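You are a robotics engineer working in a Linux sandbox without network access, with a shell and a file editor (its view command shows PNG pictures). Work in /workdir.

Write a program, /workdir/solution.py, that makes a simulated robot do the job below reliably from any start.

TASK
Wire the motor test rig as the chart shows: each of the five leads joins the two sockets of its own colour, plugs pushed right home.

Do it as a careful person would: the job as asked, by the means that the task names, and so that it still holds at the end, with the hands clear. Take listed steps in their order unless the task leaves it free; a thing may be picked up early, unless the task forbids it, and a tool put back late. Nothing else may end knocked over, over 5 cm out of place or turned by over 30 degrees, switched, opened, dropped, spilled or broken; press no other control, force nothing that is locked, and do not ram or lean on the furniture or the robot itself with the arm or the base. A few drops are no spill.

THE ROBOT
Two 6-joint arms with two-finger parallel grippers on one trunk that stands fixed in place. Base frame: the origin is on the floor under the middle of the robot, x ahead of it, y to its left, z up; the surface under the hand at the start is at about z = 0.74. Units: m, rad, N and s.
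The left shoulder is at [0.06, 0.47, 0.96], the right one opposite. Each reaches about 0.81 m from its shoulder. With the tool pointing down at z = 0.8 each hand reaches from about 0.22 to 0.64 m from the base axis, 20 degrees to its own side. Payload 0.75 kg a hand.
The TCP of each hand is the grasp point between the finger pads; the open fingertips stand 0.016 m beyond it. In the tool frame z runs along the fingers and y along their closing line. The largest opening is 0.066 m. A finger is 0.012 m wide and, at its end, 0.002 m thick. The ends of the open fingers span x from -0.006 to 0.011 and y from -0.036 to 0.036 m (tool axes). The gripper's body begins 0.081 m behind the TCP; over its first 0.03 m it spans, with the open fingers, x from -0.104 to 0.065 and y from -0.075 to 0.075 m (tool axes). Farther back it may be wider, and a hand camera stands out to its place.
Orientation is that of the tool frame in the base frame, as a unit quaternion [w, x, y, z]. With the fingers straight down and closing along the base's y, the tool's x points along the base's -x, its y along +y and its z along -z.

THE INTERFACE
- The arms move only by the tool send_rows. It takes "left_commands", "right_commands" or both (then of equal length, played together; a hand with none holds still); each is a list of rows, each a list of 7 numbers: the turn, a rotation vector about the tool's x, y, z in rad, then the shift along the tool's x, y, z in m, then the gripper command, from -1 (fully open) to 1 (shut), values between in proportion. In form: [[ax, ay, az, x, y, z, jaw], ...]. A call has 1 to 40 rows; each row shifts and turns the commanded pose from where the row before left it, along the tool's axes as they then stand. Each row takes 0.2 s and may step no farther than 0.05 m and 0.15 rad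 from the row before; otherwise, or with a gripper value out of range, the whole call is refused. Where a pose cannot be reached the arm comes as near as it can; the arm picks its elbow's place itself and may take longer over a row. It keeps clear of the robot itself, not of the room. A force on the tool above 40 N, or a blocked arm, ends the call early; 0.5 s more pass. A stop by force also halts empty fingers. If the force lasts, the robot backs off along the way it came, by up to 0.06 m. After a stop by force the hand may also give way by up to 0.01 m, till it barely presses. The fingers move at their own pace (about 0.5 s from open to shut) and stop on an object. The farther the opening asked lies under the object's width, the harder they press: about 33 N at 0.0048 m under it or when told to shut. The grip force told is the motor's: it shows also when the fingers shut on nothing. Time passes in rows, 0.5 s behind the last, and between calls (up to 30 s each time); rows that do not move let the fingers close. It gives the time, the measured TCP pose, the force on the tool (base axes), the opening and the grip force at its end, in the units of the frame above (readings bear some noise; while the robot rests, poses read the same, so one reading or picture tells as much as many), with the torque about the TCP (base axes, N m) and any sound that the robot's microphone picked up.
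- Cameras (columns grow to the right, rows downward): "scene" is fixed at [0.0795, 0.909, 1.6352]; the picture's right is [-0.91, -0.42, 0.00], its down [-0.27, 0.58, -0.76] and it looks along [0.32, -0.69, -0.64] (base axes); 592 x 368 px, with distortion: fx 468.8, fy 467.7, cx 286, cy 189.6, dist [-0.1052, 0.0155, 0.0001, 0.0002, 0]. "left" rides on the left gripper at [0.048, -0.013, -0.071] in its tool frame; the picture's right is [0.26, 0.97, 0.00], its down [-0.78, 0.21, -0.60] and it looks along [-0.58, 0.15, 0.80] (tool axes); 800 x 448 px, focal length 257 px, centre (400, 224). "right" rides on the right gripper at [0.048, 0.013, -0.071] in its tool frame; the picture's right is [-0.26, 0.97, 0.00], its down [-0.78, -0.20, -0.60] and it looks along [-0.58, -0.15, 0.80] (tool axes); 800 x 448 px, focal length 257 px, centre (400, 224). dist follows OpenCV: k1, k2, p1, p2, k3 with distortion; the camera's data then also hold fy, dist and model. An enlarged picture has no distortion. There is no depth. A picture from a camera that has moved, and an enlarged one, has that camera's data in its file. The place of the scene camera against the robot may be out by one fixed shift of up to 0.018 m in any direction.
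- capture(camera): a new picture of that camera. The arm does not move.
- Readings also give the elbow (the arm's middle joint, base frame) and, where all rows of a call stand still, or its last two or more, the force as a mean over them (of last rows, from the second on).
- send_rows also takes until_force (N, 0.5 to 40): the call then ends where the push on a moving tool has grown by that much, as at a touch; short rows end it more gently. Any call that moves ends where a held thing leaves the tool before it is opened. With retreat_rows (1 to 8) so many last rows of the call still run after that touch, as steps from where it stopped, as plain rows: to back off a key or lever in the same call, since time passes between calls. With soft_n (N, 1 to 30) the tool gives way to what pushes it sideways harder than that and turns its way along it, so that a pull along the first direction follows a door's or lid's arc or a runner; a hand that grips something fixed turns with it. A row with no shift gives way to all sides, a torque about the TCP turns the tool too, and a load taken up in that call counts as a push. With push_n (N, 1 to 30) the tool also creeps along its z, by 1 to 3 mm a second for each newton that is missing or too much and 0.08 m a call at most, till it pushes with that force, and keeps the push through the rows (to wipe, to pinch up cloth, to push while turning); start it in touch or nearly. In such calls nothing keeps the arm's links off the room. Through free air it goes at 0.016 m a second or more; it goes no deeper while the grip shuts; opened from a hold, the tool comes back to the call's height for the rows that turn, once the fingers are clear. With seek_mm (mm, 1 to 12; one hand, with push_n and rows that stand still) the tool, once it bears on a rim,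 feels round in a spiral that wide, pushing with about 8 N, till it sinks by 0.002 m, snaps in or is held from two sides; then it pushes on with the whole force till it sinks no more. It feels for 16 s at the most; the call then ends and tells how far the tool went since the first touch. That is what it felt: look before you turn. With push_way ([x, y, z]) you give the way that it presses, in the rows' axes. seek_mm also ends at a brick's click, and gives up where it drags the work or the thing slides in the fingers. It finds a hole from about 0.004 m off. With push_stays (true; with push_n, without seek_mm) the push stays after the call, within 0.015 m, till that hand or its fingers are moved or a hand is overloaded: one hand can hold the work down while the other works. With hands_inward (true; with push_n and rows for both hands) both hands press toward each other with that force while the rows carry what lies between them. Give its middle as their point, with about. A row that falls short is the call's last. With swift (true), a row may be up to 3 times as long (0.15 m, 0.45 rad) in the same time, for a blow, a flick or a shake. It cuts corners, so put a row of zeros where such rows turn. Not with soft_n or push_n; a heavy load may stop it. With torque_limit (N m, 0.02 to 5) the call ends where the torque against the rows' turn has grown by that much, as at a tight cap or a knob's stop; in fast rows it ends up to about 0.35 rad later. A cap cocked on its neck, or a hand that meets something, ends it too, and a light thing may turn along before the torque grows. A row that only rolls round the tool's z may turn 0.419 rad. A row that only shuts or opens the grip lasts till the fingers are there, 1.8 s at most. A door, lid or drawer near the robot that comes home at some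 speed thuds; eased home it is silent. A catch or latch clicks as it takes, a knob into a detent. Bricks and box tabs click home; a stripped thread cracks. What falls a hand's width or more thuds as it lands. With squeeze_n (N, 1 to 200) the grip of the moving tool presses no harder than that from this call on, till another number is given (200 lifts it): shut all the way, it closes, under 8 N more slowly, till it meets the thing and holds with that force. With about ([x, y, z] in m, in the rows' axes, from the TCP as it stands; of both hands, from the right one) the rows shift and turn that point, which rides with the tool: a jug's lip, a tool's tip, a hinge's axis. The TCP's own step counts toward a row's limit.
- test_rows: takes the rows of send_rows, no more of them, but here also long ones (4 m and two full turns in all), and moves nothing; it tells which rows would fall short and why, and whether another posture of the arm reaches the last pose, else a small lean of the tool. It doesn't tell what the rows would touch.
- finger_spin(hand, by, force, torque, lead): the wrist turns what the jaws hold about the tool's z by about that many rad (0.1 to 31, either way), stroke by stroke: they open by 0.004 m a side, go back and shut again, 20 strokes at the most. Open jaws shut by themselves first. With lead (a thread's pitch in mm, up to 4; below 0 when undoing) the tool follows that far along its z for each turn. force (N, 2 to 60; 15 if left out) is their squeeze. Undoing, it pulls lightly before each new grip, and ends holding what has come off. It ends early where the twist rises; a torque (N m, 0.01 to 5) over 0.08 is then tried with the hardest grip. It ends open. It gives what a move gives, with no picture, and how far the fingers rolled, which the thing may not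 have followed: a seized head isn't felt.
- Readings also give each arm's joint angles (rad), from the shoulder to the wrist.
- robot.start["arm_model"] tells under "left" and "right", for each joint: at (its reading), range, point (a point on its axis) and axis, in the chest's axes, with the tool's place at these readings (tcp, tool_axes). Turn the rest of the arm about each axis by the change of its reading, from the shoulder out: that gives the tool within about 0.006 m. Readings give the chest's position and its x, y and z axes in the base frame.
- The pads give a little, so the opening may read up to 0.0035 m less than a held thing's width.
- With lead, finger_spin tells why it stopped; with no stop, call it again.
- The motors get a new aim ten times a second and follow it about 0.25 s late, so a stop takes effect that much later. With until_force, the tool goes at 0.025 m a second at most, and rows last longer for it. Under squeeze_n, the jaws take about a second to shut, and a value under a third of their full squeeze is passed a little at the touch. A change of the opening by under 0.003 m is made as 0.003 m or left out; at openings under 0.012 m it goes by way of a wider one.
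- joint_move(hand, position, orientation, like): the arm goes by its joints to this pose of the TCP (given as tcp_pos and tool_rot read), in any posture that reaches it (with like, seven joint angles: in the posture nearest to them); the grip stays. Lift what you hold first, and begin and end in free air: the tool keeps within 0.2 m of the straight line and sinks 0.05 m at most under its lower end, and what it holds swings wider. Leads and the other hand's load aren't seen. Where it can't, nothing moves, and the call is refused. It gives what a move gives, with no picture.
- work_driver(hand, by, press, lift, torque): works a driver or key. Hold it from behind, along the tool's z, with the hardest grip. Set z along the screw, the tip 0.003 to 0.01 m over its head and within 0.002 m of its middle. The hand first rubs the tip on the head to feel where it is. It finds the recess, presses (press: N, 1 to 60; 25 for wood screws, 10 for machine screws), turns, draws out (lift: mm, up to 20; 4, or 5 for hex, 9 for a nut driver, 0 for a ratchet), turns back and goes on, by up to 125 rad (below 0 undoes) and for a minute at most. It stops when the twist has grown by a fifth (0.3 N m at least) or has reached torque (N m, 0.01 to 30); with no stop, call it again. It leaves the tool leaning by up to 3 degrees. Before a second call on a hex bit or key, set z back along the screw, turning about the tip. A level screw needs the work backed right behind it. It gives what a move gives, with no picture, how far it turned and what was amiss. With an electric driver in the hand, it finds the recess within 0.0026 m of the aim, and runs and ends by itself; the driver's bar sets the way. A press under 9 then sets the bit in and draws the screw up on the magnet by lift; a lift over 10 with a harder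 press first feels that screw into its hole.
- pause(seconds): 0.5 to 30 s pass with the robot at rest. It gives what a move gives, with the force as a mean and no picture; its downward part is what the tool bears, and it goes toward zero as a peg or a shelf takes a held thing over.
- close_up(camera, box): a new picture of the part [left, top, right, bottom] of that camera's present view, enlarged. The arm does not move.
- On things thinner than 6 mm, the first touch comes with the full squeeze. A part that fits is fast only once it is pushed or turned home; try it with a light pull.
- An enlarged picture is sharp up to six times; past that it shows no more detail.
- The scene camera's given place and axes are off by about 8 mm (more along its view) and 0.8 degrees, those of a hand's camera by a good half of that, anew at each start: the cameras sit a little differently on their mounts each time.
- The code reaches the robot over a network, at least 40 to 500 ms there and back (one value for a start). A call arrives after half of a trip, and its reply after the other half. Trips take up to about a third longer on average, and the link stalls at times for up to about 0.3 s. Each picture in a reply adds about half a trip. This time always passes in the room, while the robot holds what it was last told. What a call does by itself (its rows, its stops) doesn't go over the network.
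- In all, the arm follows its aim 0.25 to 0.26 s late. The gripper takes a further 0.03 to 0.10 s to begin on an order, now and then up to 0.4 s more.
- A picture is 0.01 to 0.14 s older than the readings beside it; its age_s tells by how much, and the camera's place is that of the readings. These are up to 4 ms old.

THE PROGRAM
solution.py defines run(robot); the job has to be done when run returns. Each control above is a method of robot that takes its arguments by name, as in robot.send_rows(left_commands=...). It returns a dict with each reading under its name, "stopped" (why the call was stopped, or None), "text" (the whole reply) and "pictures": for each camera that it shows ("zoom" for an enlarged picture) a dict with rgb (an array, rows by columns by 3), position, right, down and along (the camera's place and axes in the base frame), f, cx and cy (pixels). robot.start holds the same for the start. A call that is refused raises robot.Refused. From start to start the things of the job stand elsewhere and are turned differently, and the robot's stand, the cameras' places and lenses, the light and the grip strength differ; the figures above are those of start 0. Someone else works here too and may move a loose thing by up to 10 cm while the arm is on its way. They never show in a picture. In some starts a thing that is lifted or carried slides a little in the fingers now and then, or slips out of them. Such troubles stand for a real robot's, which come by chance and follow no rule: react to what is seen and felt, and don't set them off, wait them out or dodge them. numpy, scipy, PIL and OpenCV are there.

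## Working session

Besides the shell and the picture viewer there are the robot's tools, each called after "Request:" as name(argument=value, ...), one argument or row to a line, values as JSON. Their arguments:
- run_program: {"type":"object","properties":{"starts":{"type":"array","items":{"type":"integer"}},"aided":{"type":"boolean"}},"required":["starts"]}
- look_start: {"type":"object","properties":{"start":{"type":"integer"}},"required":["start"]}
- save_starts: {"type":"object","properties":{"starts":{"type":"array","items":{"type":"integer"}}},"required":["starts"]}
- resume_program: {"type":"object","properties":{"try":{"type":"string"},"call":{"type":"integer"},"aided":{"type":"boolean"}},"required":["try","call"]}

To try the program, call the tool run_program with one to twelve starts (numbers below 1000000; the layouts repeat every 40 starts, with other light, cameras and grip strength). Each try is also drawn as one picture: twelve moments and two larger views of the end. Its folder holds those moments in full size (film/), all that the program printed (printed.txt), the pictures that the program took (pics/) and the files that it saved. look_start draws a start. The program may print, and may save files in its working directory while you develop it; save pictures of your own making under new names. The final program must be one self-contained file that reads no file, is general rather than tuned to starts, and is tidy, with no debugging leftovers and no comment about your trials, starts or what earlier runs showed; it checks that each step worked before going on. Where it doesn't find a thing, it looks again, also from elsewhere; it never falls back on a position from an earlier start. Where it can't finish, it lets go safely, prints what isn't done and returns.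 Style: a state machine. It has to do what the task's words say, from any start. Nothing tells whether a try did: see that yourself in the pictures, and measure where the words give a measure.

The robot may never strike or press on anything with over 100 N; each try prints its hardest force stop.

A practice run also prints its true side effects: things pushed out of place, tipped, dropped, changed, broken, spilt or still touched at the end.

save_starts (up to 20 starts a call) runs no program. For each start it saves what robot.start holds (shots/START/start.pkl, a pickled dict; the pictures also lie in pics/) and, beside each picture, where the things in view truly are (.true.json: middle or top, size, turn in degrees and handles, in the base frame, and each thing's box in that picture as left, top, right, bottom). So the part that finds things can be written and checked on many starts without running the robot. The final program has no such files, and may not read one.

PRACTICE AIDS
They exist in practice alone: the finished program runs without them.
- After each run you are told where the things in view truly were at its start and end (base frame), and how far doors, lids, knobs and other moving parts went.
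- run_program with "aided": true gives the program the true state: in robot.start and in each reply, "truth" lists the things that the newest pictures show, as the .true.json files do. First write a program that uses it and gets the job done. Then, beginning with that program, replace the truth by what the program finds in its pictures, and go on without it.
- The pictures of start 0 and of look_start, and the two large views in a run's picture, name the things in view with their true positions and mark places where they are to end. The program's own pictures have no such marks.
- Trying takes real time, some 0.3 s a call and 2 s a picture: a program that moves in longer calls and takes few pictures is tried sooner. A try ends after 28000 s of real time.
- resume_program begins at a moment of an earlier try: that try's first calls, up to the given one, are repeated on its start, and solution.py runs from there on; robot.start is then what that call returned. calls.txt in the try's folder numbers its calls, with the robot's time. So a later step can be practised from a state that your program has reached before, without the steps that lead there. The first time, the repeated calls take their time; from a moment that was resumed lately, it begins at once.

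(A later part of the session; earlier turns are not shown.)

```bash
cd /workdir && cat src/80_job.py src/90_run.py
```

```text
# ---------------------------------------------------------------- the job

CARRY_HEIGHT = SOCKET_HEIGHT + 0.048
# A plug is home if it is seen to stand out by less than HOME, with some SLACK for each further press it has had.
HOME, SLACK, MOST_PRESSES, MOST_PULL = 0.0006, 0.0002, 4, 20
SIGHT_BIAS = np.array([0.0006, 0, -0.0005])
MISS_OFFSETS = np.array([[0, 0, 0], [0, 0, 0], [0, 0, 2], [0, 0, -2], [0, 2, 0], [0, -2, 0]]) / 1000
SPANS = {"blue": ("yellow", "green"), "red": ("black",)}
MOST_PICKS, MOST_TROUBLES, PATIENCE = 70, 25, 5
# Ways to rock a plug that binds, as rows of a turn about the socket's mouth and a force.
ROCKS = [np.outer([0.6, 1, 1, 0, -1, -1, -1, 0, 0.5, 0], way)
         for way in np.diag([0, 0.05, 0.05, 0, 6, 6])[[1, 2, 5, 4, 1]]]
STILL = np.zeros((1, 6))
SIDES = np.array([0, 60, -60]) * DEG


# A way to go on with a plug. It is `cramped` if the hand has hardly room or reach for it, `tangled` if other
# leads would catch on it. With `relay` it is laid down on the way.
Option = collections.namedtuple("Option", "cost cramped tangled plug k arm tilt relay")


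class Job:
    """The state machine. Each state does one step, checks it, and gives the next state."""

    def __init__(self, robot):
        self.robot, self.station = robot, Station(robot)
        self.bench, self.planner = Bench(self.station), Planner(self.station)
        self.colour = self.arm = self.plug = self.tilt = self.relay = self.k = None
        self.held = self.roll = self.socket = self.bias = self.nearly_home = None
        self.picks = self.troubles = self.misses = self.pushes = self.checks = 0
        self.failures = {colour: np.zeros((len(HANDS), len(TILTS))) for colour in COLOURS}
        self.efforts, self.looks, self.presses = (collections.Counter() for _ in range(3))
        self.last_seen, self.unsure, self.proud, self.pinched = {}, set(), set(), []

    def run(self):
        state = self.survey
        while state:
            try:
                trace(state.__name__.upper(), level=1)
                state = state()
            except (Trouble, self.robot.Refused) as trouble:
                print(f"{state.__name__}: {trouble}")
                self.troubles += 1
                state = self.recover if state != self.finish else None

    # ---- finding things

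    def survey(self):
        for arm in self.station.arms.values():
            self.arm = arm
            if not self.station.survey(arm):
                raise Trouble("the rig isn't seen well")
        return self.scan

    def scan(self):
        for spot in self.bench.spots():
            if any(map(self.bench.missing, COLOURS)):
                self.bench.look_at(spot)
        trace("scan", [(p.colour, mm(p.middle[:2]), round(p.merit, 2), p.crowding.min().round(2)) for p in self.bench.plugs])
        return self.choose

    def search(self):
        """Look for a plug, first where one was last seen, and each time from another side."""
        trace("search", self.colour)
        near = self.last_seen.get(self.colour, self.station.rig[:3, 3])
        for spot in sorted(self.bench.spots(), key=lambda spot: np.linalg.norm(spot - near)):
            self.bench.look_at(spot, SIDES[self.efforts[self.colour] // 2 % len(SIDES)])
            if not self.bench.missing(self.colour):
                return self.choose
        self.efforts[self.colour] += 1
        self.plug = None
        return self.fetch

    # ---- choosing

    def choose(self):
        if self.picks > MOST_PICKS or self.troubles > MOST_TROUBLES:
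            return self.finish
        if self.unsure:
            return self.check
        if self.bench.layers is None:
            self.bench.overlook()
        options = sorted(map(self.option, self.bench.plugs), key=lambda option: option.cost)
        best = options[0] if options and options[0].cost < NEVER / 2 else None
        hopeful = [colour for colour in COLOURS if self.efforts[colour] < PATIENCE * (1 if best else 2)]
        for self.colour in filter(self.bench.missing, hopeful):
            return self.search
        for option in options:
            hindrance = best and (option.tangled and option.plug.colour == best.plug.colour
                                  or option is not best and blocks(best.k, self.on_rig(option.plug)))
            if option.plug.colour in hopeful and (option.cramped or hindrance):
                return self.adopt(option, self.fetch)
        if best:
            return self.adopt(best, self.take)
        self.checks += 1
        self.unsure = set(self.station.seated if self.checks == 1 else ())
        return self.check if self.unsure else self.finish

    def adopt(self, option, state):
        """Go on with an option, unless its plug has to be looked at again first."""
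        *_, self.plug, self.k, self.arm, self.tilt, self.relay = option
        self.colour = self.plug.colour
        self.last_seen[self.colour] = self.plug.middle
        if self.plug.fresh:
            return state
        self.bench.look_at(self.plug.middle)
        self.bench.forget(self.plug)
        return self.choose

    def on_rig(self, plug):
        return apply(inverse(self.station.rig), plug.middle)

    def target(self, plug):
        """The socket for a plug: of a lead's two, the left one goes to the left."""
        mates = [other.middle[1] for other in self.bench.loose(plug.colour) if other is not plug]
        leftmost = plug.middle[1] > mates[0] if mates else plug.frame[1, 0] > 0
        return self.station.open_sockets(plug.colour)[0 if leftmost else -1]

    def option(self, plug):
        """The best way to go on with a plug."""
        planner, k, failures = self.planner, self.target(plug), self.failures[plug.colour]
        picks, seats = planner.pick_costs(plug.frame), planner.seat_costs(k)
        relay = (picks + failures).min() + seats.min() + 5 < (picks + failures + seats).min()
        cost, arm, tilt = planner.hold(picks + failures + (seats.min() + 5 if relay else seats))
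        tangled = planner.trapped(plug.middle, k) or plug.buried or failures.min() > 2
        tangled = tangled or any(self.links(plug.colour, upper) for upper in self.bench.over(plug.colour))
        cost += 5 * tangled + 10 * plug.crowding.min() + self.turn_cost(plug, k)
        return Option(cost, picks.min() > 7, tangled, plug, k, arm, tilt, relay)

    def links(self, lower, upper):
        """Whether a loose lead has to be drawn out from under another before it is begun."""
        open_sockets = self.station.open_sockets
        return foreign(lower, upper) and len(open_sockets(upper)) < len(open_sockets(lower)) == 2

    def turn_cost(self, plug, k):
        """What it costs to seat this plug before the others. A lead that is begun is finished. Else those near
        the rig go first, inner before outer ones, upper before lower ones, and such as shut no other plug in."""
        open_sockets, depth = self.station.open_sockets, -self.on_rig(plug)[0]
        if len(open_sockets(plug.colour)) == 1:
            return -20
        cost = 4 * depth - 70 * max(0, 0.09 - depth) + 7 * any(map(open_sockets, SPANS.get(plug.colour, ())))
        cost += 3 * sum(bool(open_sockets(upper)) for upper in self.bench.over(plug.colour))
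        for other in self.bench.plugs:
            if other is not plug:
                place = self.on_rig(other)
                cost += 3 * blocks(k, place) + 2 * traps(plug.colour, place, self.target(other))
        return cost

    def mates(self, colour, plug):
        """The other plug of a lead, where it is known: a list of one (frame, socket) or none."""
        loose = [(other.frame, self.target(other)) for other in self.bench.loose(colour) if other is not plug]
        return (loose + [(self.station.socket(k), k) for k in self.station.seated if SOCKETS[k][0] == colour])[:1]

    def fail(self):
        """Make the hold that has just failed, and the like of it, dearer for this lead."""
        costs = self.failures[self.colour]
        costs += 0.7
        costs[HANDS.index(self.arm.hand)] += 0.5 + 1.5 * (TILTS == self.tilt)

    # ---- drawing a plug out by its cord

    def plan_fetch(self):
        """Follow the cord from the chosen plug or, if that isn't found, from its mate: (arm, pinch, goal) or None."""
        station, bench, colour = self.station, self.bench, self.colour
        views = [bench.look_at(self.plug.middle)] if self.plug else []
        self.plug = self.plug and bench.near(self.plug, 0.025)
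        mates = self.mates(colour, self.plug)
        if not self.plug and (not mates or not bench.missing(colour)):
            return None
        cord, seen, views = bench.cord(colour, self.plug.frame if self.plug else mates[0][0], views)
        if not self.plug:
            cord, seen = cord[::-1], seen[::-1]
            self.k = next(k for k in station.open_sockets(colour) if k != mates[0][1])
        lengths = CORD_LENGTHS
        partner = next(k for k, socket in enumerate(SOCKETS) if socket[0] == colour and k != self.k)
        ends = [(cord[0], lengths, self.k), (middle_of(mates[0][0]) if mates else cord[-1], lengths[::-1], partner)]
        hooks = [np.linalg.norm((cord - point)[:, :2], axis=1) for view in views
                 for lower, upper, point in crossings(view, station.table)
                 if lower == colour and self.links(lower, upper)]
        snags = [apart.argmin() for apart in hooks if apart.min() < 0.02] or [0]
        trace("  snags", snags, level=1)
        usable = (ndimage.minimum_filter1d(seen, 3, mode="constant") > 0.5) & (cord[:, 2] < station.table + 0.012)
        usable &= np.arange(len(cord)) % 2 == self.efforts[colour] % 2
        usable &= cord[:, 0] > station.rig[0, 3] - BENCH_DEPTH + 0.012
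        on_plug = np.minimum(lengths, lengths[::-1]) < 0.038
        costs = np.where(usable, 8 * lengths + 6 * on_plug + 25 * clutter(views, colour, cord, 0.016), NEVER)
        costs += sum(3 * (np.linalg.norm(cord - point, axis=1) < 0.025) for point in self.pinched)
        return self.planner.fetch(cord, costs, ends, snags, views)

    def fetch(self):
        """Pinch the cord of a plug that can't be taken where it lies, and draw it into the open."""
        station, above = self.station, self.planner.above
        self.efforts[self.colour] += 1
        self.failures[self.colour] *= 0.4
        trace("fetch", self.colour, self.plug and mm(self.plug.middle[:2]))
        plan = self.plan_fetch()
        if plan is None:
            return self.choose
        arm, pinch, goal = plan
        self.arm, arm.opening = arm, NARROW
        self.picks += 1
        self.pinched.append(apply(pinch, HEEL))
        station.travel(arm, above(pinch, HOVER))
        for height in (0.035, 0.022, 0.013, 0.006, 0.0005, -0.003):
            station.track(arm, above(pinch, height))
        station.grip(arm, 0)
        trace("  pinch", arm.hand, mm(pinch[:2, 3]), "heading", round(heading_of(pinch @ frame(rot(Y * np.pi))) / DEG), "tilt",
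              round(np.arccos(-pinch[2, 2]) / DEG), "off", mm((arm.pose - pinch)[:3, 3]), "w", arm.width, "to", mm(goal[:2, 3]))
        if arm.width < 0.0115:
            corner = shifted(pinch, (goal - pinch)[0, 3] * X)
            station.move(arm, above(pinch, 0.035), shifted(corner, 0.045 * Z), shifted(goal, 0.045 * Z),
                         step=0.015, until_force=MOST_PULL)
            station.move(arm, shifted(goal, 0.012 * Z), step=0.015)
            trace("  drawn w", arm.width)
            self.bench.plugs = [plug for plug in self.bench.plugs if plug.colour != self.colour]
            self.last_seen[self.colour] = (pinch[:3, 3] + goal[:3, 3]) / 2
        return self.let_go

    # ---- taking a plug

    def holding(self):
        return self.arm.opening == 0 and self.arm.width > 0.006

    def find_again(self):
        """Look closely at the chosen plug. False if it no longer lies there."""
        old = self.plug
        self.bench.disturb()
        self.bench.read(self.station.look(self.arm, old.middle, 0.04), old.middle, 0.05, 0.2)
        self.bench.forget(old)
        self.plug = self.bench.near(old, 0.012)
        return self.plug and gap(self.plug.frame, old.frame)[1] < 0.25

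    def take(self):
        station, arm = self.station, self.arm
        self.picks += 1
        roll = self.planner.pick(arm, self.plug.frame, self.tilt)[1]
        trace("take", self.colour, mm(self.plug.middle[:2]), round(heading_of(self.plug.frame) / DEG), "->", self.k,
              arm.hand, round(self.tilt / DEG), round(roll / DEG), "relay" * int(self.relay), self.plug.crowding.round(2))

        def over(height, back=BACKS[0]):
            return self.planner.above(self.bench.flat(self.plug.frame) @ grip_on(self.tilt, roll, back), height)

        arm.opening = NARROW
        station.travel(arm, over(HOVER))
        station.track(arm, over(0.035), rest=2)
        if not self.find_again():
            trace("gone")
            self.fail()
            return self.choose
        if self.plug.buried and self.efforts[self.colour] < PATIENCE:
            trace("buried")
            return self.fetch
        order = np.roll(np.arange(len(BACKS)), int(self.failures[self.colour].min() / 0.69))
        back = BACKS[np.argmin(self.plug.crowding + 0.02 * order)]
        for height in (0.022, 0.013, 0.006):
            station.track(arm, over(height, back))
        station.track(arm, over(-0.002, back), learn=0)
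        station.grip(arm, 0)
        self.held = inverse(grip_on(self.tilt, 0, back))
        off = (inverse(arm.pose @ self.held) @ self.bench.flat(self.plug.frame))[:3, 3]
        self.held = self.held @ frame(p=np.clip(off * [1, 0, 1], -0.004, 0.004))
        trace("  grip", round(back * 1000), self.plug.crowding.round(2), "off", mm(off), "w", arm.width)
        if not 0.008 < arm.width < 0.0115:
            self.fail()
            return self.let_go
        self.bench.forget(self.plug)
        self.misses, self.pushes, self.bias, self.nearly_home = 0, 0, SIGHT_BIAS, False
        return self.lift

    def let_go(self):
        """Open the fingers a little and draw the hand up."""
        self.station.grip(self.arm, NARROW + 0.003)
        self.station.move(self.arm, shifted(self.arm.pose, 0.012 * Z), self.planner.above(self.arm.pose, 0.07))
        self.bench.disturb()
        return self.choose

    def lift(self):
        station, arm = self.station, self.arm
        self.bench.disturb()
        above = raised(arm.pose, station.table + CARRY_HEIGHT)
        away = min(0, station.rig[0, 3] - 0.085 - above[0, 3])
        toward = np.clip(station.socket(self.k)[1, 3] - above[1, 3], away, -away)
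        station.move(arm, self.planner.above(arm.pose, 0.055), shifted(above, [away, toward, 0]), step=0.02)
        if not self.holding():
            raise Trouble("the plug slipped out")
        return self.lay_down if self.relay else self.carry

    def lowered(self, pose):
        """This pose, so low that the fingers or the held plug nearly touch the bench."""
        points = np.vstack([apply(self.held, np.vstack(PARTS))] + finger_solids(NARROW))
        return shifted(pose, (self.station.table + 0.003 - apply(pose, points)[:, 2].min()) * Z)

    def lower(self):
        goal = self.lowered(self.arm.pose)
        self.station.move(self.arm, shifted(goal, 0.025 * Z), step=0.02)
        for height in (0.012, 0.004, 0):
            self.station.track(self.arm, shifted(goal, height * Z))

    def lay_down(self):
        """Put the plug where it can be taken well, by this hand or the other."""
        station, arm = self.station, self.arm
        place = self.planner.resting_place(arm, self.k, [plug.frame for plug in self.bench.plugs])
        if place is not None:
            trace("lay", mm(middle_of(place)[:2]), round(heading_of(place) / DEG))
            height = station.table + CARRY_HEIGHT
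            station.move(arm, raised(arm.pose, height), raised(place @ grip_on(TILTS[0], 0), height), step=0.02)
        self.lower()
        self.bench.note(Lying(self.colour, arm.pose @ self.held))
        return self.let_go

    # ---- plugging it in

    def aim(self, depth, aside=0 * X, turn=0 * X):
        """The tool's pose with the pin's tip so deep in the socket."""
        plug = frame(rot(X * self.roll), (depth - PIN_LENGTH) * X + aside - self.bias)
        return self.socket @ frame(rot(turn)) @ plug @ inverse(self.held)

    def tip(self):
        return apply(inverse(self.socket) @ self.arm.pose @ self.held, PIN_LENGTH * X) + self.bias

    def bear(self, depth, aside, force, sways=STILL):
        """Push along the socket. Each of the `sways` turns the plug about the mouth and adds a force."""
        R, mouth = self.socket[:3, :3], self.socket[:3, 3]
        commands = [self.arm.leading(self.aim(depth, aside, sway[:3]), R @ (force * X + sway[3:]), mouth)
                    for sway in sways]
        self.station.steer(self.arm, commands, 1)

    def carry(self):
        station, arm = self.station, self.arm
        cost, self.roll = self.planner.seat(arm, self.k, self.held)
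        if cost > 15 or self.misses >= len(MISS_OFFSETS):
            self.fail()
            return self.lay_down
        self.socket = station.socket(self.k)
        start = self.aim(-0.05)
        if gap(arm.pose, start)[0] > 0.035:
            height = station.table + CARRY_HEIGHT
            station.move(arm, raised(arm.pose, height), raised(start, height), step=0.02)
        station.move(arm, start, self.aim(-0.033), step=0.015)
        return self.line_up

    def line_up(self):
        """Short of the socket, see where it is and how the plug sits in the fingers."""
        station, arm, before = self.station, self.arm, self.held
        station.track(arm, self.aim(-0.025))
        station.track(arm, self.aim(-0.019), rest=3)
        if not self.holding():
            raise Trouble("the plug slipped out")
        self.socket = station.sight_rig(arm) @ frame(p=SOCKET_POINTS[self.k])
        view = station.look(arm, apply(arm.pose @ before, -0.01 * X), 0.032)
        held, share = held_plug(view, self.colour, arm.pose, before)
        if share > 0.45:
            self.held = held
        trace("  line", tell_held(before, self.held), round(share, 2), "roll", round(self.roll / DEG), "tip", mm(self.tip()))
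        if share <= 0.45 and self.failures[self.colour].min() < 2:
            self.misses += 2
            return self.back_off
        if np.linalg.norm(self.tip() + 0.019 * X) > 0.008 or gap(before, self.held)[1] > 0.12:
            return self.back_off
        return self.enter

    def back_off(self):
        self.misses += 1
        self.station.move(self.arm, self.arm.pose @ frame(p=-0.03 * self.held[:3, 0]), step=0.01)
        return self.carry

    def enter(self):
        """Lead the pin into the hole with a light push."""
        station, arm, aside = self.station, self.arm, MISS_OFFSETS[self.misses]
        for depth in (-0.012, -0.007, -0.004, -0.003, -0.0025):
            station.track(arm, self.aim(depth, aside))
            if depth > -0.005 and np.linalg.norm((self.tip() - aside)[1:]) < 0.001:
                break
        for depth, force in ((0, 0), (0.002, 1), (0.003, 4), (0.004, 7), (0.004, 9)):
            self.bear(depth, aside, force)
            trace("   tip", mm(self.tip()), level=1)
            if self.tip()[0] > 0.003:
                trace("  in", mm(self.tip()))
                return self.push
        trace("  MISS", mm(self.tip()))
        ray = unit(self.tip() - apply(inverse(self.socket), (arm.pose @ arm.camera)[:3, 3]))
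        self.bias = self.bias - np.clip(self.tip()[0], -0.003, 0.003) * ray / max(ray[0], 0.5)
        self.bear(0, aside, 0)
        return self.back_off

    def push(self):
        """Push straight on, harder and harder, till the plug snaps home; where it binds, rock it."""
        station, arm = self.station, self.arm
        aside, station.heard, most = self.tip() * [0, 1, 1], "", 0
        self.pushes += 1
        rocks = [] if self.nearly_home else [(20, rock) for rock in ROCKS]
        try:
            for force, sways in [(force, STILL) for force in (7, 11, 14, 17, 20)] + rocks:
                most = min(force, most + (32 - np.linalg.norm(arm.force)) / 2) if force > 11 else force
                self.bear(self.tip()[0] + 0.001, aside, most, sways)
                trace("   bear", len(sways), mm(self.tip()), round(np.linalg.norm(arm.force)), level=1)
                if "snap" in station.heard or self.tip()[0] > PIN_LENGTH + 0.006:
                    break
            if "snap" in station.heard:
                self.bear(self.tip()[0] + 0.001, aside, most)
            self.bear(self.tip()[0], aside, 0)
        except Trouble as trouble:
            print(f"push: {trouble}")
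        trace("  push", station.heard or "NO SNAP", mm(self.tip()))
        if self.nearly_home or "snap" in station.heard or not self.holding() or self.tip()[0] > 0.014:
            return self.release
        if self.tip()[0] < 0.007 and self.k not in station.seated:
            return self.back_off
        return self.regrip if self.pushes < 3 else self.release

    def regrip(self):
        """Let a half-way plug straighten itself in its socket, and take it again."""
        self.station.grip(self.arm, NARROW)
        self.station.track(self.arm, self.aim(self.tip()[0] - 0.001), learn=0)
        self.station.grip(self.arm, 0)
        return self.push if self.holding() else self.release

    def release(self):
        station, arm = self.station, self.arm
        station.seated += [self.k] * (self.k not in station.seated)
        self.unsure, self.checks = self.unsure | {self.k}, 0
        station.grip(arm, NARROW + 0.003)
        station.move(arm, arm.pose @ frame(p=-0.06 * Z), step=0.015, rest=3)
        return self.judge(arm, self.k)

    def judge(self, arm, k):
        """See whether a socket has its plug right home, and give the state that follows from it."""
        station, colour = self.station, SOCKETS[k][0]
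        out, clear = station.inspect(arm, k)
        self.looks[k] += 1
        if not clear and self.looks[k] < len(SIDES):
            return self.check
        self.unsure.discard(k)
        self.proud.discard(k)
        self.colour, self.looks[k] = colour, 0
        if out is None:
            station.seated.remove(k)
            self.failures[colour] += 0.7
            self.last_seen[colour] = station.socket(k)[:3, 3]
        elif out > HOME + SLACK * self.presses[k]:
            self.proud.add(k)
            if self.presses[k] < MOST_PRESSES:
                self.k, self.plug = k, Lying(colour, station.socket(k) @ frame(p=-out * X))
                return self.take_in_socket
        else:
            self.failures[colour] *= 0
            self.efforts[colour] = 0
        return self.choose

    def take_in_socket(self):
        """Grip a plug that sticks in its socket short of home."""
        station = self.station
        self.picks, self.pushes = self.picks + 1, 0
        self.presses[self.k] += 1
        self.unsure.add(self.k)
        trace("press", self.k)
        _, arm, self.tilt = self.planner.hold(self.planner.seat_costs(self.k) + self.failures[self.colour])
        self.arm, self.held = arm, inverse(grip_on(self.tilt, 0, BACKS[1]))
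        self.fail()
        self.roll, self.socket, self.bias = self.planner.seat(arm, self.k, self.held)[1], station.socket(self.k), 0 * X
        depth = apply(inverse(self.socket) @ self.plug.frame, PIN_LENGTH * X)[0]
        self.nearly_home = depth > PIN_LENGTH - 0.002 and self.presses[self.k] == 1
        arm.opening = NARROW + 0.003
        station.travel(arm, self.aim(depth - 0.025, 0.04 * Z))
        for step in (0.6, 0.35, 0.15, 0):
            station.track(arm, self.aim(depth - 0.025 * step, 0.04 * step * Z))
        station.grip(arm, 0)
        return self.push if self.holding() else self.release

    def check(self):
        """Look at the sockets that aren't known to be right."""
        k = max(sorted(self.unsure), key=self.looks.__getitem__)
        self.arm = self.station.view_from_above(apply(self.station.socket(k), -0.02 * X), 0.16, SIDES[self.looks[k]])
        return self.judge(self.arm, k)

    # ---- when things go wrong, and the end

    def recover(self):
        """Let go of the plug where it does no harm, and bring the arms back to their parking places."""
        station, arm = self.station, self.arm
        if self.troubles > MOST_TROUBLES + 3:
            return self.finish
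        self.bench.disturb()
        if self.colour:
            self.fail()
        if arm.opening == 0:
            self.last_seen[self.colour] = arm.pose[:3, 3]
            try:
                if self.holding() and arm.pose[0, 3] < station.rig[0, 3] - 0.04:
                    self.lower()
            finally:
                station.grip(arm, NARROW + 0.003)
        for arm in station.arms.values():
            if gap(arm.pose, park_pose(arm))[0] > 0.05:
                station.move(arm, raised(arm.pose, TRAVEL_HEIGHT), step=0.02)
                station.reset(arm)
        return self.choose if self.picks else self.survey

    def finish(self):
        for k, (colour, label, _) in enumerate(SOCKETS):
            name = f"socket {k + 1} from the left ({colour}, {label})"
            if k not in self.station.seated:
                print(f"not done: {name} has no plug")
            elif k in self.proud | self.unsure:
                print(f"not done: the plug in {name} isn't seen to be right home")
        for arm in self.station.arms.values():
            arm.opening = max(arm.opening, NARROW)
            self.station.park(arm)
        trace("END", sorted(self.station.seated), "picks", self.picks, "troubles", self.troubles)


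def run(robot):
    Job(robot).run()
```

```bash
cd /workdir && cat src/50_station.py; ls runs/030_start4027 runs/030_start4027/pics runs/031_start4027/pics; cat tmp/clear.py
```

```text
# ---------------------------------------------------------------- moving and looking

TRAVEL_HEIGHT = TABLE + 0.16
# Where to look for the rig at first: (how far to the arm's own side, heading in degrees, distance).
FIRST_LOOKS = [(0, 20, 0.36), (0.1, 10, 0.3), (-0.05, 35, 0.3), (0.15, 0, 0.38), (0.05, 25, 0.42)]


def aimed(arm, target, heading, tilt, distance, pixel):
    """The pose that shows `target` at a distance in the direction `pixel` (right, down; per unit along)."""
    R = tool_axes(heading, tilt)
    return frame(R, target - R @ apply(arm.camera, distance * unit([*pixel, 1])))


def park_pose(arm):
    return frame(tool_axes(0, 0), [0.28, 0.42 * arm.side, 1.0])


class Station:
    """The robot with its two arms and their cameras. One arm works while the other is parked."""

    def __init__(self, robot):
        self.robot = robot
        self.arms = {hand: Arm(hand, robot.start) for hand in HANDS}
        self.calibration = None
        self.seated = []
        self.heard = ""

    @property
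    def rig(self):
        return self.calibration.rig

    @property
    def table(self):
        return self.rig[2, 3] - SOCKET_HEIGHT

    def socket(self, k):
        return self.rig @ frame(p=SOCKET_POINTS[k])

    def open_sockets(self, colour):
        return [k for k, socket in enumerate(SOCKETS) if socket[0] == colour and k not in self.seated]

    def seated_solids(self):
        return [apply(self.rig, seated_solid(k)) for k in self.seated]

    def take(self, arm, reply):
        for each in self.arms.values():
            each.take(reply)
        self.heard += str(reply.get("heard", ""))
        if reply["stopped"] or "out of reach" in reply["text"]:
            arm.command = arm.read
            arm.caution += 0.003 * ("robot's body" in reply["text"])
            raise Trouble(reply["stopped"] or "the arm fell short")

    def steer(self, arm, commands, rest, **limits):
        """Lead the commanded pose through these poses, and rest for so many rows."""
        rows, jaw = [], 1 - 2 * arm.opening / WIDEST
        for command in commands:
            n = int(np.ceil(max(*np.divide(gap(arm.command, command), (0.048, 0.145)), 1)))
            steps = [blend(arm.command, command, k / n) for k in range(n + 1)]
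            rows += [difference(a, b) for a, b in zip(steps, steps[1:])]
            arm.command = command
        rows = [[*map(float, row), float(jaw)] for row in rows + [np.zeros(6)] * rest]
        for k in range(0, len(rows), 40):
            self.take(arm, self.robot.send_rows(**{arm.hand + "_commands": rows[k:k + 40]}, **limits))

    def grip(self, arm, opening):
        arm.opening = opening
        self.steer(arm, [], 4)

    def move(self, arm, *poses, step=0.035, rest=1, **limits):
        start, path = arm.as_real(arm.command), []
        for pose in poses:
            path += arm.real.way(start, pose, step)
            start = pose
        self.steer(arm, [arm.as_read(pose) for pose in path], rest, **limits)
        arm.lag = arm.trailing
        distance, angle = gap(arm.read, arm.command)
        if distance > 0.045 or angle > 0.2:
            raise Trouble("the arm is held back")

    def track(self, arm, pose, learn=0.5, rest=1):
        """One short step that goes on the way the arm came, with the command ahead by the joints' lag."""
        self.steer(arm, [arm.leading(pose)], rest)
        arm.lag = arm.lag + learn * (arm.trailing - arm.lag)

    def travel(self, arm, goal):
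        """Go over everything on the bench to a pose, with the other arm out of the way."""
        self.park(self.arms[OTHER[arm.hand]])
        self.move(arm, raised(arm.pose, TRAVEL_HEIGHT), raised(goal, TRAVEL_HEIGHT), goal, rest=3)

    def park(self, arm):
        if gap(arm.pose, park_pose(arm))[0] > 0.05:
            self.move(arm, raised(arm.pose, TRAVEL_HEIGHT), park_pose(arm), step=0.045)

    def reset(self, arm):
        """Bring an empty arm back to its parking place and posture, by its joints."""
        pose = park_pose(arm)
        x, y, z, w = map(float, Rotation.from_matrix(pose[:3, :3]).as_quat())
        like = np.insert(arm.told.solve(pose), 2, 0).tolist()
        self.take(arm, self.robot.joint_move(hand=arm.hand, position=pose[:3, 3].tolist(),
                                             orientation=[w, x, y, z], like=like))
        arm.command = pose

    def look(self, arm, target=None, size=0.0):
        """A picture from a hand, whole or enlarged to show `size` metres round a target."""
        if target is None:
            picture = self.robot.capture(camera=arm.hand)["pictures"][arm.hand]
            if arm.opening == WIDEST:
                arm.check_mount(picture)
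        else:
            picture = self.robot.close_up(camera=arm.hand, box=arm.window(target, size))["pictures"]["zoom"]
        return arm.view(picture)

    def calibrate(self, view, arm):
        """Use the rig in a picture to correct the arms' errors. Gives the rig's frame in the camera's, or None."""
        if self.calibration is None:
            found = search_rig(view, TABLE + SOCKET_HEIGHT)
            if found is None:
                return None
            self.calibration = Calibration(self.arms, found[0])
        view = view.without(self.seated_solids(), 0.001)
        distance = np.linalg.norm(view.T[:3, 3] - self.rig[:3, 3])
        doubt = np.diag(self.calibration.doubt(arm, view.joints))
        reach = 2.5 * np.sqrt(doubt[:2].sum() * distance ** 2 + doubt[3:5].sum())
        if reach > 0.015:
            found = search_rig(view, self.rig[2, 3])
            if found:
                view.T, reach = self.rig @ inverse(found[0]) @ found[1], 0.004
        covariance = fit_rig(view, self.rig, min(reach, 0.02), (0.03, 0.01))
        seen = inverse(view.T) @ self.rig
        if covariance is not None and self.calibration.add(arm, view.joints, view.T, covariance):
            return seen
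        if not self.calibration.sights:
            self.calibration = None
        return None

    def sight_rig(self, arm):
        """Where the rig is, as this arm reckons in its present posture."""
        seen = self.calibrate(self.look(arm), arm)
        trace("sight", seen is not None and mm(difference(self.rig, arm.pose @ arm.camera @ seen)))
        return self.rig if seen is None else arm.pose @ arm.camera @ seen

    def inspect(self, arm, k):
        """Look closely at a socket. Gives what `plug_in_socket` does."""
        rig = self.sight_rig(arm)
        view = self.look(arm, apply(rig, SOCKET_POINTS[k] - 0.02 * X), 0.035)
        panel = view.without([apply(rig, seated_solid(m)) for m in self.seated], 0.001)
        fit_rig(panel, rig, 0, (0.001, 0.002))
        view.T = panel.T
        return plug_in_socket(view, SOCKETS[k][0], rig @ frame(p=SOCKET_POINTS[k]))

    def view_from_above(self, point, distance, turn=0.0):
        """Bring the better placed hand over a point, looking down on it. Gives the arm."""
        choices = []
        for arm, heading, tilt in itertools.product(self.arms.values(), (0, -25, 25), (0, 12, 24)):
            pose = aimed(arm, point, turn + heading * DEG, tilt * DEG, distance, (0, -0.5))
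            at_work = gap(arm.pose, park_pose(arm))[0] > 0.05
            choices.append((min(arm.ease(pose), 0.3) + 0.05 * at_work - 0.002 * (tilt + abs(heading)), arm, pose))
        _, arm, pose = max(choices, key=lambda choice: choice[0])
        self.travel(arm, pose)
        return arm

    def survey(self, arm):
        """Look at the rig from several sides till this arm knows its own errors. True if it does."""
        for y, heading, distance in FIRST_LOOKS:
            target = np.array([0.5, y * arm.side, TABLE + SOCKET_HEIGHT])
            self.travel(arm, aimed(arm, target, -heading * arm.side * DEG, 35 * DEG, distance, (0.04, -0.5)))
            view = self.look(arm)
            if arm.mount_share > 0.76 and self.calibrate(view, arm) is not None:
                break
        else:
            return False
        poses, sockets, good = [], apply(self.rig, SOCKET_POINTS), [True]
        for back, y, up, heading, tilt in itertools.product(
                (0.1, 0.17, 0.24), (0, 0.12, 0.24), (0.06, 0.1), (-75, -40, 0, 40, 75), (20, 35)):
            point = [self.rig[0, 3] - back, y * arm.side, self.rig[2, 3] + up]
            pose = frame(tool_axes(heading * DEG, tilt * DEG), point)
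            shown = (sample(view.free, view.project(sockets, pose @ arm.camera)) > 0).sum()
            if min(arm.ease(pose), arm.ease(raised(pose, TRAVEL_HEIGHT))) > 0.2 and shown >= 5:
                poses.append(pose)
        while poses and sum(good) < 7 and len(good) < 13:
            poses.sort(key=lambda pose: np.linalg.slogdet(self.calibration.doubt(arm, arm.real.solve(pose, True)))[1])
            self.travel(arm, poses.pop(-1 if good[-1] else len(poses) // 3))
            good.append(self.calibrate(self.look(arm), arm) is not None)
        trace("survey", sum(good), len(good), self.calibration.x[:4], mm(self.calibration.x[4 + 18 * HANDS.index(arm.hand):][:18]))
        return sum(good) >= 4
runs/030_start4027:
calls.txt
film
film.png
pics
printed.txt
s.pkl
solution.py

runs/030_start4027/pics:
095_scene.json
095_scene.png
096_left.json
096_left.png
097_right.json
097_right.png

runs/031_start4027/pics:
097_scene.json
097_scene.png
098_left.json
098_left.png
099_right.json
099_right.png
exec(open('/workdir/tmp/lib.py').read())
from multiprocessing import Pool
def cl(T,P):
    x,_,z=apply(T,P).T; v=x-BODY_FRONT+4*np.maximum(z-BODY_TOP,0); return v.min()*1000,P[v.argmin()]
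def one(run):
    st,D=load(run); rows=[]; S=states(run); state=None; x=None
    for i,c in enumerate(D['log']):
        state=S.get(i,state)
        if c.get('x') is not None: x=c['x']
        if c['name']!='send_rows' or x is None or 'left_tcp_pos' not in c['reply']: continue
        h='left' if 'left_commands' in c['args'] else 'right'; a=st.arms[h]; a.take(c['reply'])
        a.real=a.told.altered(x[4:].reshape(2,-1)[HANDS.index(h)])
        if a.read[0,3]>0.33 or a.read[2,3]>0.85: continue
        real,_=cl(a.pose,HAND_POINTS); read,_=cl(a.read,GUARDED); rg,p=cl(a.pose,GUARDED)
        if min(read,rg)<14: rows.append((run,i,state,h,round(read),round(rg),round(real),(p*1000).round().astype(int).tolist(),a.force.round().astype(int).tolist(),(a.pose[:3,3]*1000).round().astype(int).tolist(),str(c['reply'].get('stopped'))[:20]))
    return rows
if __name__=='__main__':
    runs=[os.path.basename(d) for g in sys.argv[1:] for d in sorted(glob.glob('/workdir/runs/'+g)) if os.path.exists(d+'/log.pkl')]
    with Pool(2) as P: R=P.map(one,runs,1)
    for rows in R:
        groups=[]
        for r in rows:
            if groups and r[1]-groups[-1][-1][1]<4: groups[-1].append(r)
            else: groups.append([r])
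        for g in groups:
            r=min(g,key=lambda r:r[5]); print(*r[:10],'maxF',max(round(np.linalg.norm(q[8])) for q in g))
```

```bash
cd /workdir && cat runs/028_start4027/printed.txt; sed -n 55,110p runs/028_start4027/calls.txt | cut -c1-260; cat runs/029_start4027/printed.txt | head -120; cat tmp/dev.py
```

```text
fetch: stopped in row 2 (left hand): the force on the tool passed its limit at 40 N (the readings are from after the stop) (hand on the robot's body); the commanded pose is now the measured one
fetch: stopped in row 1 (right hand): the force on the tool passed its limit at 40 N (the readings are from after the stop); the commanded pose is now the measured one
55 156.5 s send_rows
56 156.7 s close_up
57 162.4 s send_rows
58 165.9 s send_rows
59 166.2 s close_up
60 169.0 s send_rows
61 169.2 s close_up
62 173.7 s send_rows
63 173.9 s close_up
64 179.6 s send_rows
65 185.8 s send_rows
66 186.9 s send_rows
67 188.0 s send_rows
68 189.1 s send_rows
69 190.3 s send_rows
70 191.4 s send_rows
71 192.7 s send_rows
72 195.0 s send_rows
73 197.4 s joint_move
74 202.3 s send_rows
75 202.6 s close_up
76 208.7 s send_rows
77 208.9 s close_up
78 211.8 s send_rows
79 212.0 s close_up
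80 214.9 s send_rows
81 215.1 s close_up
82 219.4 s send_rows
83 219.7 s close_up
84 225.6 s send_rows
85 232.5 s send_rows
86 233.6 s send_rows
87 234.8 s send_rows
88 235.9 s send_rows
89 237.0 s send_rows
90 238.2 s send_rows
91 239.3 s send_rows
92 241.0 s send_rows
93 258.7 s send_rows
94 260.3 s send_rows
95 262.0 s send_rows
96 263.5 s send_rows
97 271.1 s send_rows
98 271.3 s close_up
99 276.3 s send_rows
100 276.5 s close_up
101 279.4 s send_rows
102 279.6 s close_up
103 283.0 s send_rows
104 283.2 s close_up
105 286.4 s send_rows
106 286.6 s close_up
107 289.6 s send_rows
108 289.8 s close_up
109 295.2 s send_rows
110 299.5 s send_rows
lift: stopped in row 6 (right hand): the held thing left the tool; the commanded pose is now the measured one
fetch: stopped in row 13 (left hand): the force on the tool changed by as much as was asked; the commanded pose now lies on the row's line, as far along as the tool got
seated 10 picks 25 troubles 2 real 1543 cpu 89
def run(robot):
    global REC
    cv2.setNumThreads(1); t=time.time()
    REC=Rec(robot); job=Job(REC); REC.st=job.station
    try: job.run()
    finally:
        REC.save(); print('seated',len(job.station.seated),'picks',job.picks,'troubles',job.troubles,'real %.0f cpu %.0f'%(time.time()-t,time.process_time()))
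```

View /workdir/runs/031_start4027/pics/097_scene.png

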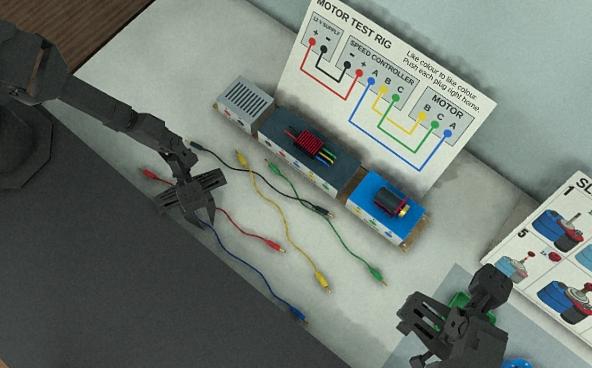

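View /workdir/runs/031_start4027/pics/098_left.png

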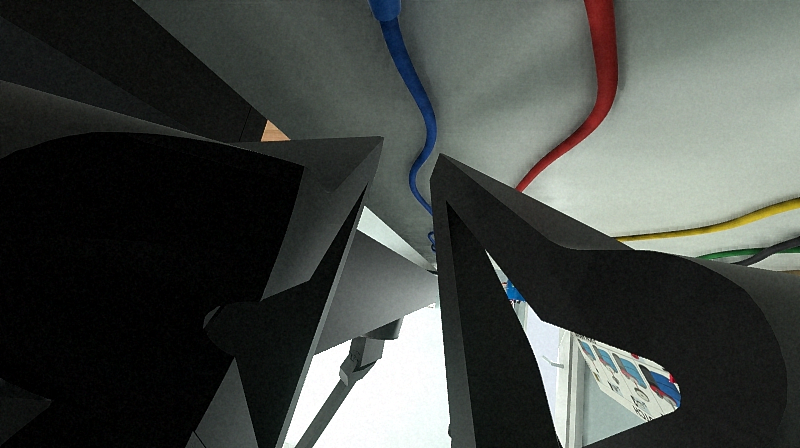

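```bash
cd /workdir && cat tmp/lib.py; cat src/15_fingers.py; cat tmp/clear.txt | head -60
```

```text
import glob,sys,pickle,os,time
import numpy as np
for _f in sorted(glob.glob(os.environ.get('SRC','/workdir/src')+'/*.py'))+['/workdir/tmp/explib.py']:
    exec(compile(open(_f).read(),_f,'exec'),globals())
sys.path.insert(0,'/workdir/tmp')
from mont import mont
class Fake:
    def __init__(s,start): s.start=start
def load(run):
    D=pickle.load(open(glob.glob(f'/workdir/runs/{run}/log.pkl')[0],'rb')); return Station(Fake(D['start'])),D
def picture(D,i):
    p=dict(list(D['log'][i]['reply']['pictures'].values())[0])
    if p['rgb'].ndim<3: p['rgb']=cv2.imdecode(p['rgb'],1)
    return p
def logview(st,D,i):
    c=D['log'][i]; a=st.arms[c['args']['camera']]
    r=[k['reply'] for k in D['log'][:i] if 'left_tcp_pos' in k['reply']][-1]
    for b in st.arms.values(): b.take(r)
    if c.get('x') is not None:
        st.calibration=Calibration(st.arms,np.eye(4)); st.calibration.x=c['x']; st.calibration.covariance=c['cov']; st.seated=set(c['seated'])
        for h,e in zip(HANDS,c['x'][4:].reshape(2,-1)): st.arms[h].real=st.arms[h].told.altered(np.r_[e,np.zeros(6)][:18])
    return a.view(picture(D,i)),a
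def show(v,pts=(),mask=True):
    im=(np.clip(v.rgb,0,1)**0.7*255).astype(np.uint8)[:,:,::-1].copy()
    if mask: cv2.drawContours(im,cv2.findContours((v.free<.5).astype(np.uint8),cv2.RETR_LIST,cv2.CHAIN_APPROX_NONE)[0],-1,(255,0,255),1)
    for uv,c in pts:
        for p in np.reshape(uv,(-1,2)):
            if np.all(np.abs(p)<5000): cv2.circle(im,(int(round(p[0]*16)),int(round(p[1]*16))),12,c,-1,cv2.LINE_AA,4)
    return im[::-1,::-1].copy()

def states(run):
    """call index -> (state name, last take line)"""
    out={}; 
    for l in open(f'/workdir/runs/{run}/trace.txt'):
        w=l.split()
        if len(w)==2 and w[0][0]=='.' and w[1].isupper(): out[int(w[0][1:])]=w[1]
    return out
def replay(run,upto=10**9):
    """yield (i,state,st,arm,view,truth) for each enlarged picture, with the calibration made anew"""
    st,D=load(run); S=states(run); state=None; st.D=D
    for i,c in enumerate(D['log'][:upto]):
        state=S.get(i,state)
        if 'left_tcp_pos' in c['reply']:
            for b in st.arms.values(): b.take(c['reply'])
        if c['name'] not in ('capture','close_up'): continue
        a=st.arms[c['args']['camera']]; st.seated=set(c['seated']); v=a.view(picture(D,i))
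        if c['name']=='capture': st.seen=st.calibrate(v,a); st.ok=getattr(st,'ok',[])+[st.seen is not None]
        else: yield i,state,st,a,v,c['reply'].get('truth') or []
def true_rig(D):
    P=[]
    for c in D['log']:
        P+=[(t['name'].split()[0],t['centre']) for t in c['reply'].get('truth') or [] if t['name'].endswith('plug') and abs(t['centre'][2]-0.778)<0.0006]
    x=np.median([p[0] for c,p in P]); ys=np.arange(-0.15,0.16,0.0005)
    m=[sum(min(0.003,min(abs(p[1]-y-s[2]) for s in SOCKETS if s[0]==c)) for c,p in P[::5]) for y in ys]
    return frame(p=[x+0.011,ys[np.argmin(m)],0.778])


# ---------------------------------------------------------------- the hand

# The finger on the tool's +y side, from its inner face, as two convex solids.
FINGER = [np.array([[0.009, 0, 0.015], [-0.001, 0, 0.015], [0.009, 0.002, 0.015], [-0.001, 0.002, 0.015],
                    [0.022, 0.027, -0.045], [0.022, 0.0075, -0.045],
                    [-0.029, 0.0076, -0.066], [-0.029, 0.027, -0.066]]),
          np.array([[x, y, z] for y in (0.0078, 0.027) for x, z in
                    ((0.022, -0.043), (0.029, -0.049), (0.031, -0.056), (0.022, -0.072), (-0.02, -0.072))])]
FINGER_EDGES = [((0.0148, 0.0135, -0.0128), (0.0092, 0.0023, 0.0142)),
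                ((0.0083, -0.0002, 0.0147), (0.0001, -0.0002, 0.0147)),
                ((-0.001, -0.0001, 0.0138), (-0.0147, 0.0036, -0.0252))]
PAD = np.array([0.004, 0.0, 0.015])
WIDEST = 0.066


def box(x, y, z):
    return np.array(list(itertools.product(x, y, z)), float)


PALM = [box((-0.045, 0.065), (-0.075, 0.075), (-0.081, -0.135)), box((-0.104, -0.04), (-0.025, 0.025), (-0.081, -0.15)),
        box((0.035, 0.068), (-0.028, 0.028), (-0.06, -0.09)), box((-0.04, 0.04), (-0.04, 0.04), (-0.135, -0.24))]


def finger_solids(width):
    return [(solid + Y * width / 2) * [1, side, 1] for solid in FINGER for side in (1, -1)]


def skeleton(solids, spacing):
    """Points along the edges and diagonals of some solids."""
    return np.vstack([np.linspace(a, b, int(np.linalg.norm(b - a) / spacing) + 2)
                      for solid in solids for a, b in itertools.combinations(solid, 2)])


def find_mount(view, mount, width):
    """Where the camera really sits on the hand, from the outline of the open fingers.
    Gives the share of the outline that fits, and the camera's frame in the tool's."""
    t = np.linspace(0, 1, 20)[:, None]
    points = np.vstack([np.add(a, np.subtract(b, a) * t) for a, b in FINGER_EDGES]) + Y * width / 2
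    ways = np.repeat([1e-3 * np.subtract(b, a) for a, b in FINGER_EDGES], len(t), axis=0)
    mirror = np.array([1, -1, 1])
    points, ways = np.vstack([points, points * mirror]), np.vstack([ways, -ways * mirror])

    def outline(T):
        uv = view.project(points, T)
        return uv, -normals_of(uv, view.project(points + ways, T))

    def fit(x):
        for reach in (7, 5, 3, 2):
            uv, normal = outline(nudge(x) @ mount)
            offsets, found, _ = find_edges(view.channel("black"), view.free, uv, normal, reach, 0.04)
            target = uv + normal * offsets[:, None]
            x, _ = refine(
                lambda x: ((view.project(points, nudge(x) @ mount) - target) * normal).sum(1)[found] * 6 / reach,
                x, [0.005] * 3 + [0.02] * 3)
        return (found / (1 + offsets ** 2)).mean(), nudge(x) @ mount

    light = cv2.GaussianBlur(np.minimum(view.rgb.max(2), 0.5), (0, 0), 2.0)
    shifts = box(*[np.arange(-0.018, 0.0181, 0.001)] * 3)
    uv, normal = view.pixels(apply(inverse(mount), points[None, ::3] - shifts[:, None])), outline(mount)[1][::3]
    contrast = np.vstack([sample(light, part + 4 * normal, 0.2) - sample(light, part - 4 * normal, 0.2)
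                          for part in np.array_split(uv, 2)])
    merits, fits = np.sqrt(np.clip(contrast, 0, 1)).mean(1), []
    for _ in range(6):
        shift = shifts[merits.argmax()]
        fits.append(fit(np.r_[0, 0, 0, shift]))
        merits[np.linalg.norm(shifts - shift, axis=1) < 0.004] = 0
    return max(fits, key=lambda found: found[0])
023_start147 371 TAKE left 10 -3 3 [9, -34, 15] [-5, 9, 4] [207, -89, 770] maxF 12
023_start90 493 FETCH right 28 2 -22 [14, 74, -78] [-2, -15, 17] [260, 166, 782] maxF 23
020_start44 202 TAKE left 9 5 2 [14, -74, -88] [-4, 14, 4] [253, -168, 758] maxF 16
029_start4027 883 TAKE left 22 6 11 [3, -74, -78] [-2, 4, 4] [233, 28, 762] maxF 18
021_start67 70 FETCH left 17 7 18 [-29, -59, -66] [-4, 8, 6] [220, 17, 757] maxF 13
023_start147 70 FETCH left 18 7 17 [-29, -59, -66] [-3, 7, 5] [220, 17, 758] maxF 20
026_start107 68 FETCH left 17 7 14 [-1, -34, 15] [-5, 7, 4] [212, -1, 761] maxF 16
020_start67 70 FETCH left 17 8 19 [-29, -59, -66] [-1, 6, 5] [221, 16, 757] maxF 16
026_start30 511 TAKE left 5 8 -2 [31, -59, -56] [-2, 2, 4] [234, -23, 762] maxF 18
026_start44 449 TAKE right 7 8 26 [22, -59, -43] [-2, -7, 2] [225, -50, 762] maxF 17
029_start4027 69 FETCH left 17 8 23 [-29, -59, -66] [2, -2, 4] [214, 3, 759] maxF 12
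021_start44 342 TAKE right 9 9 31 [22, -59, -43] [-3, -8, 3] [226, -47, 779] maxF 10
021_start67 1012 TAKE left 22 9 10 [14, 74, -78] [-6, 14, 3] [253, -10, 762] maxF 17
022_start107 67 FETCH left 15 9 24 [-26, -56, -56] [-2, 3, 2] [214, 6, 769] maxF 10
026_start107 604 LET_GO right 9 9 19 [-1, 34, 15] [0, -2, -5] [204, -69, 830] maxF 7
021_start44 274 TAKE right 17 10 -17 [14, -74, -78] [-6, -15, 8] [265, -40, 757] maxF 18
021_start66 1504 TAKE right 16 10 -13 [14, -74, -78] [0, 0, 3] [264, -46, 755] maxF 9
021_start67 928 TAKE right 12 10 -33 [60, 12, -100] [-11, -1, 24] [289, -361, 760] maxF 26
022_start106 610 TAKE right 13 10 -14 [60, -12, -88] [0, 0, 3] [259, 19, 755] maxF 7
022_start66 430 FETCH left 13 10 -15 [14, 74, -78] [-1, 2, 2] [264, 301, 756] maxF 5
020_start67 549 TAKE left 25 11 3 [31, -59, -56] [-2, 5, 3] [247, -82, 765] maxF 12
021_start67 358 FETCH left 17 11 25 [-29, -59, -66] [-5, 12, 4] [228, -61, 760] maxF 14
021_start67 731 LET_GO right 9 11 20 [-1, 34, 15] [-1, -1, -6] [204, -367, 834] maxF 6
023_start147 623 FETCH right 11 11 21 [-1, 34, 15] [0, 2, 2] [205, -44, 792] maxF 12
029_start4027 533 TAKE left 31 11 1 [14, -74, -88] [-4, 8, 9] [266, -93, 757] maxF 13
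027_start70 364 TAKE right 19 12 12 [-9, 74, -78] [-1, -3, 5] [254, -2, 757] maxF 6
021_start66 1490 FETCH left 14 13 33 [-22, -53, -46] [0, 0, 4] [237, 189, 776] maxF 4
023_start93 396 TAKE right 10 13 -9 [14, -74, -78] [-1, -9, 6] [268, 1, 759] maxF 13
026_start70 264 TAKE right 19 13 14 [3, 74, -78] [-4, -8, 8] [254, -1, 759] maxF 12
026_start53 375 TAKE right 10 14 -6 [14, -74, -78] [-1, -3, 6] [269, -1, 759] maxF 7
021_start67 651 TAKE right 11 15 31 [29, 59, -49] [-1, -3, 3] [244, 66, 771] maxF 18
022_start107 665 TAKE left 13 18 39 [-19, 50, -36] [-2, 2, 4] [227, 236, 779] maxF 5
022_start107 670 LIFT left 12 18 39 [-5, 37, 5] [1, 0, -6] [226, 236, 822] maxF 6
029_start4027 334 FETCH right 13 19 20 [-26, -56, -56] [-1, -1, 4] [202, -74, 768] maxF 8
```

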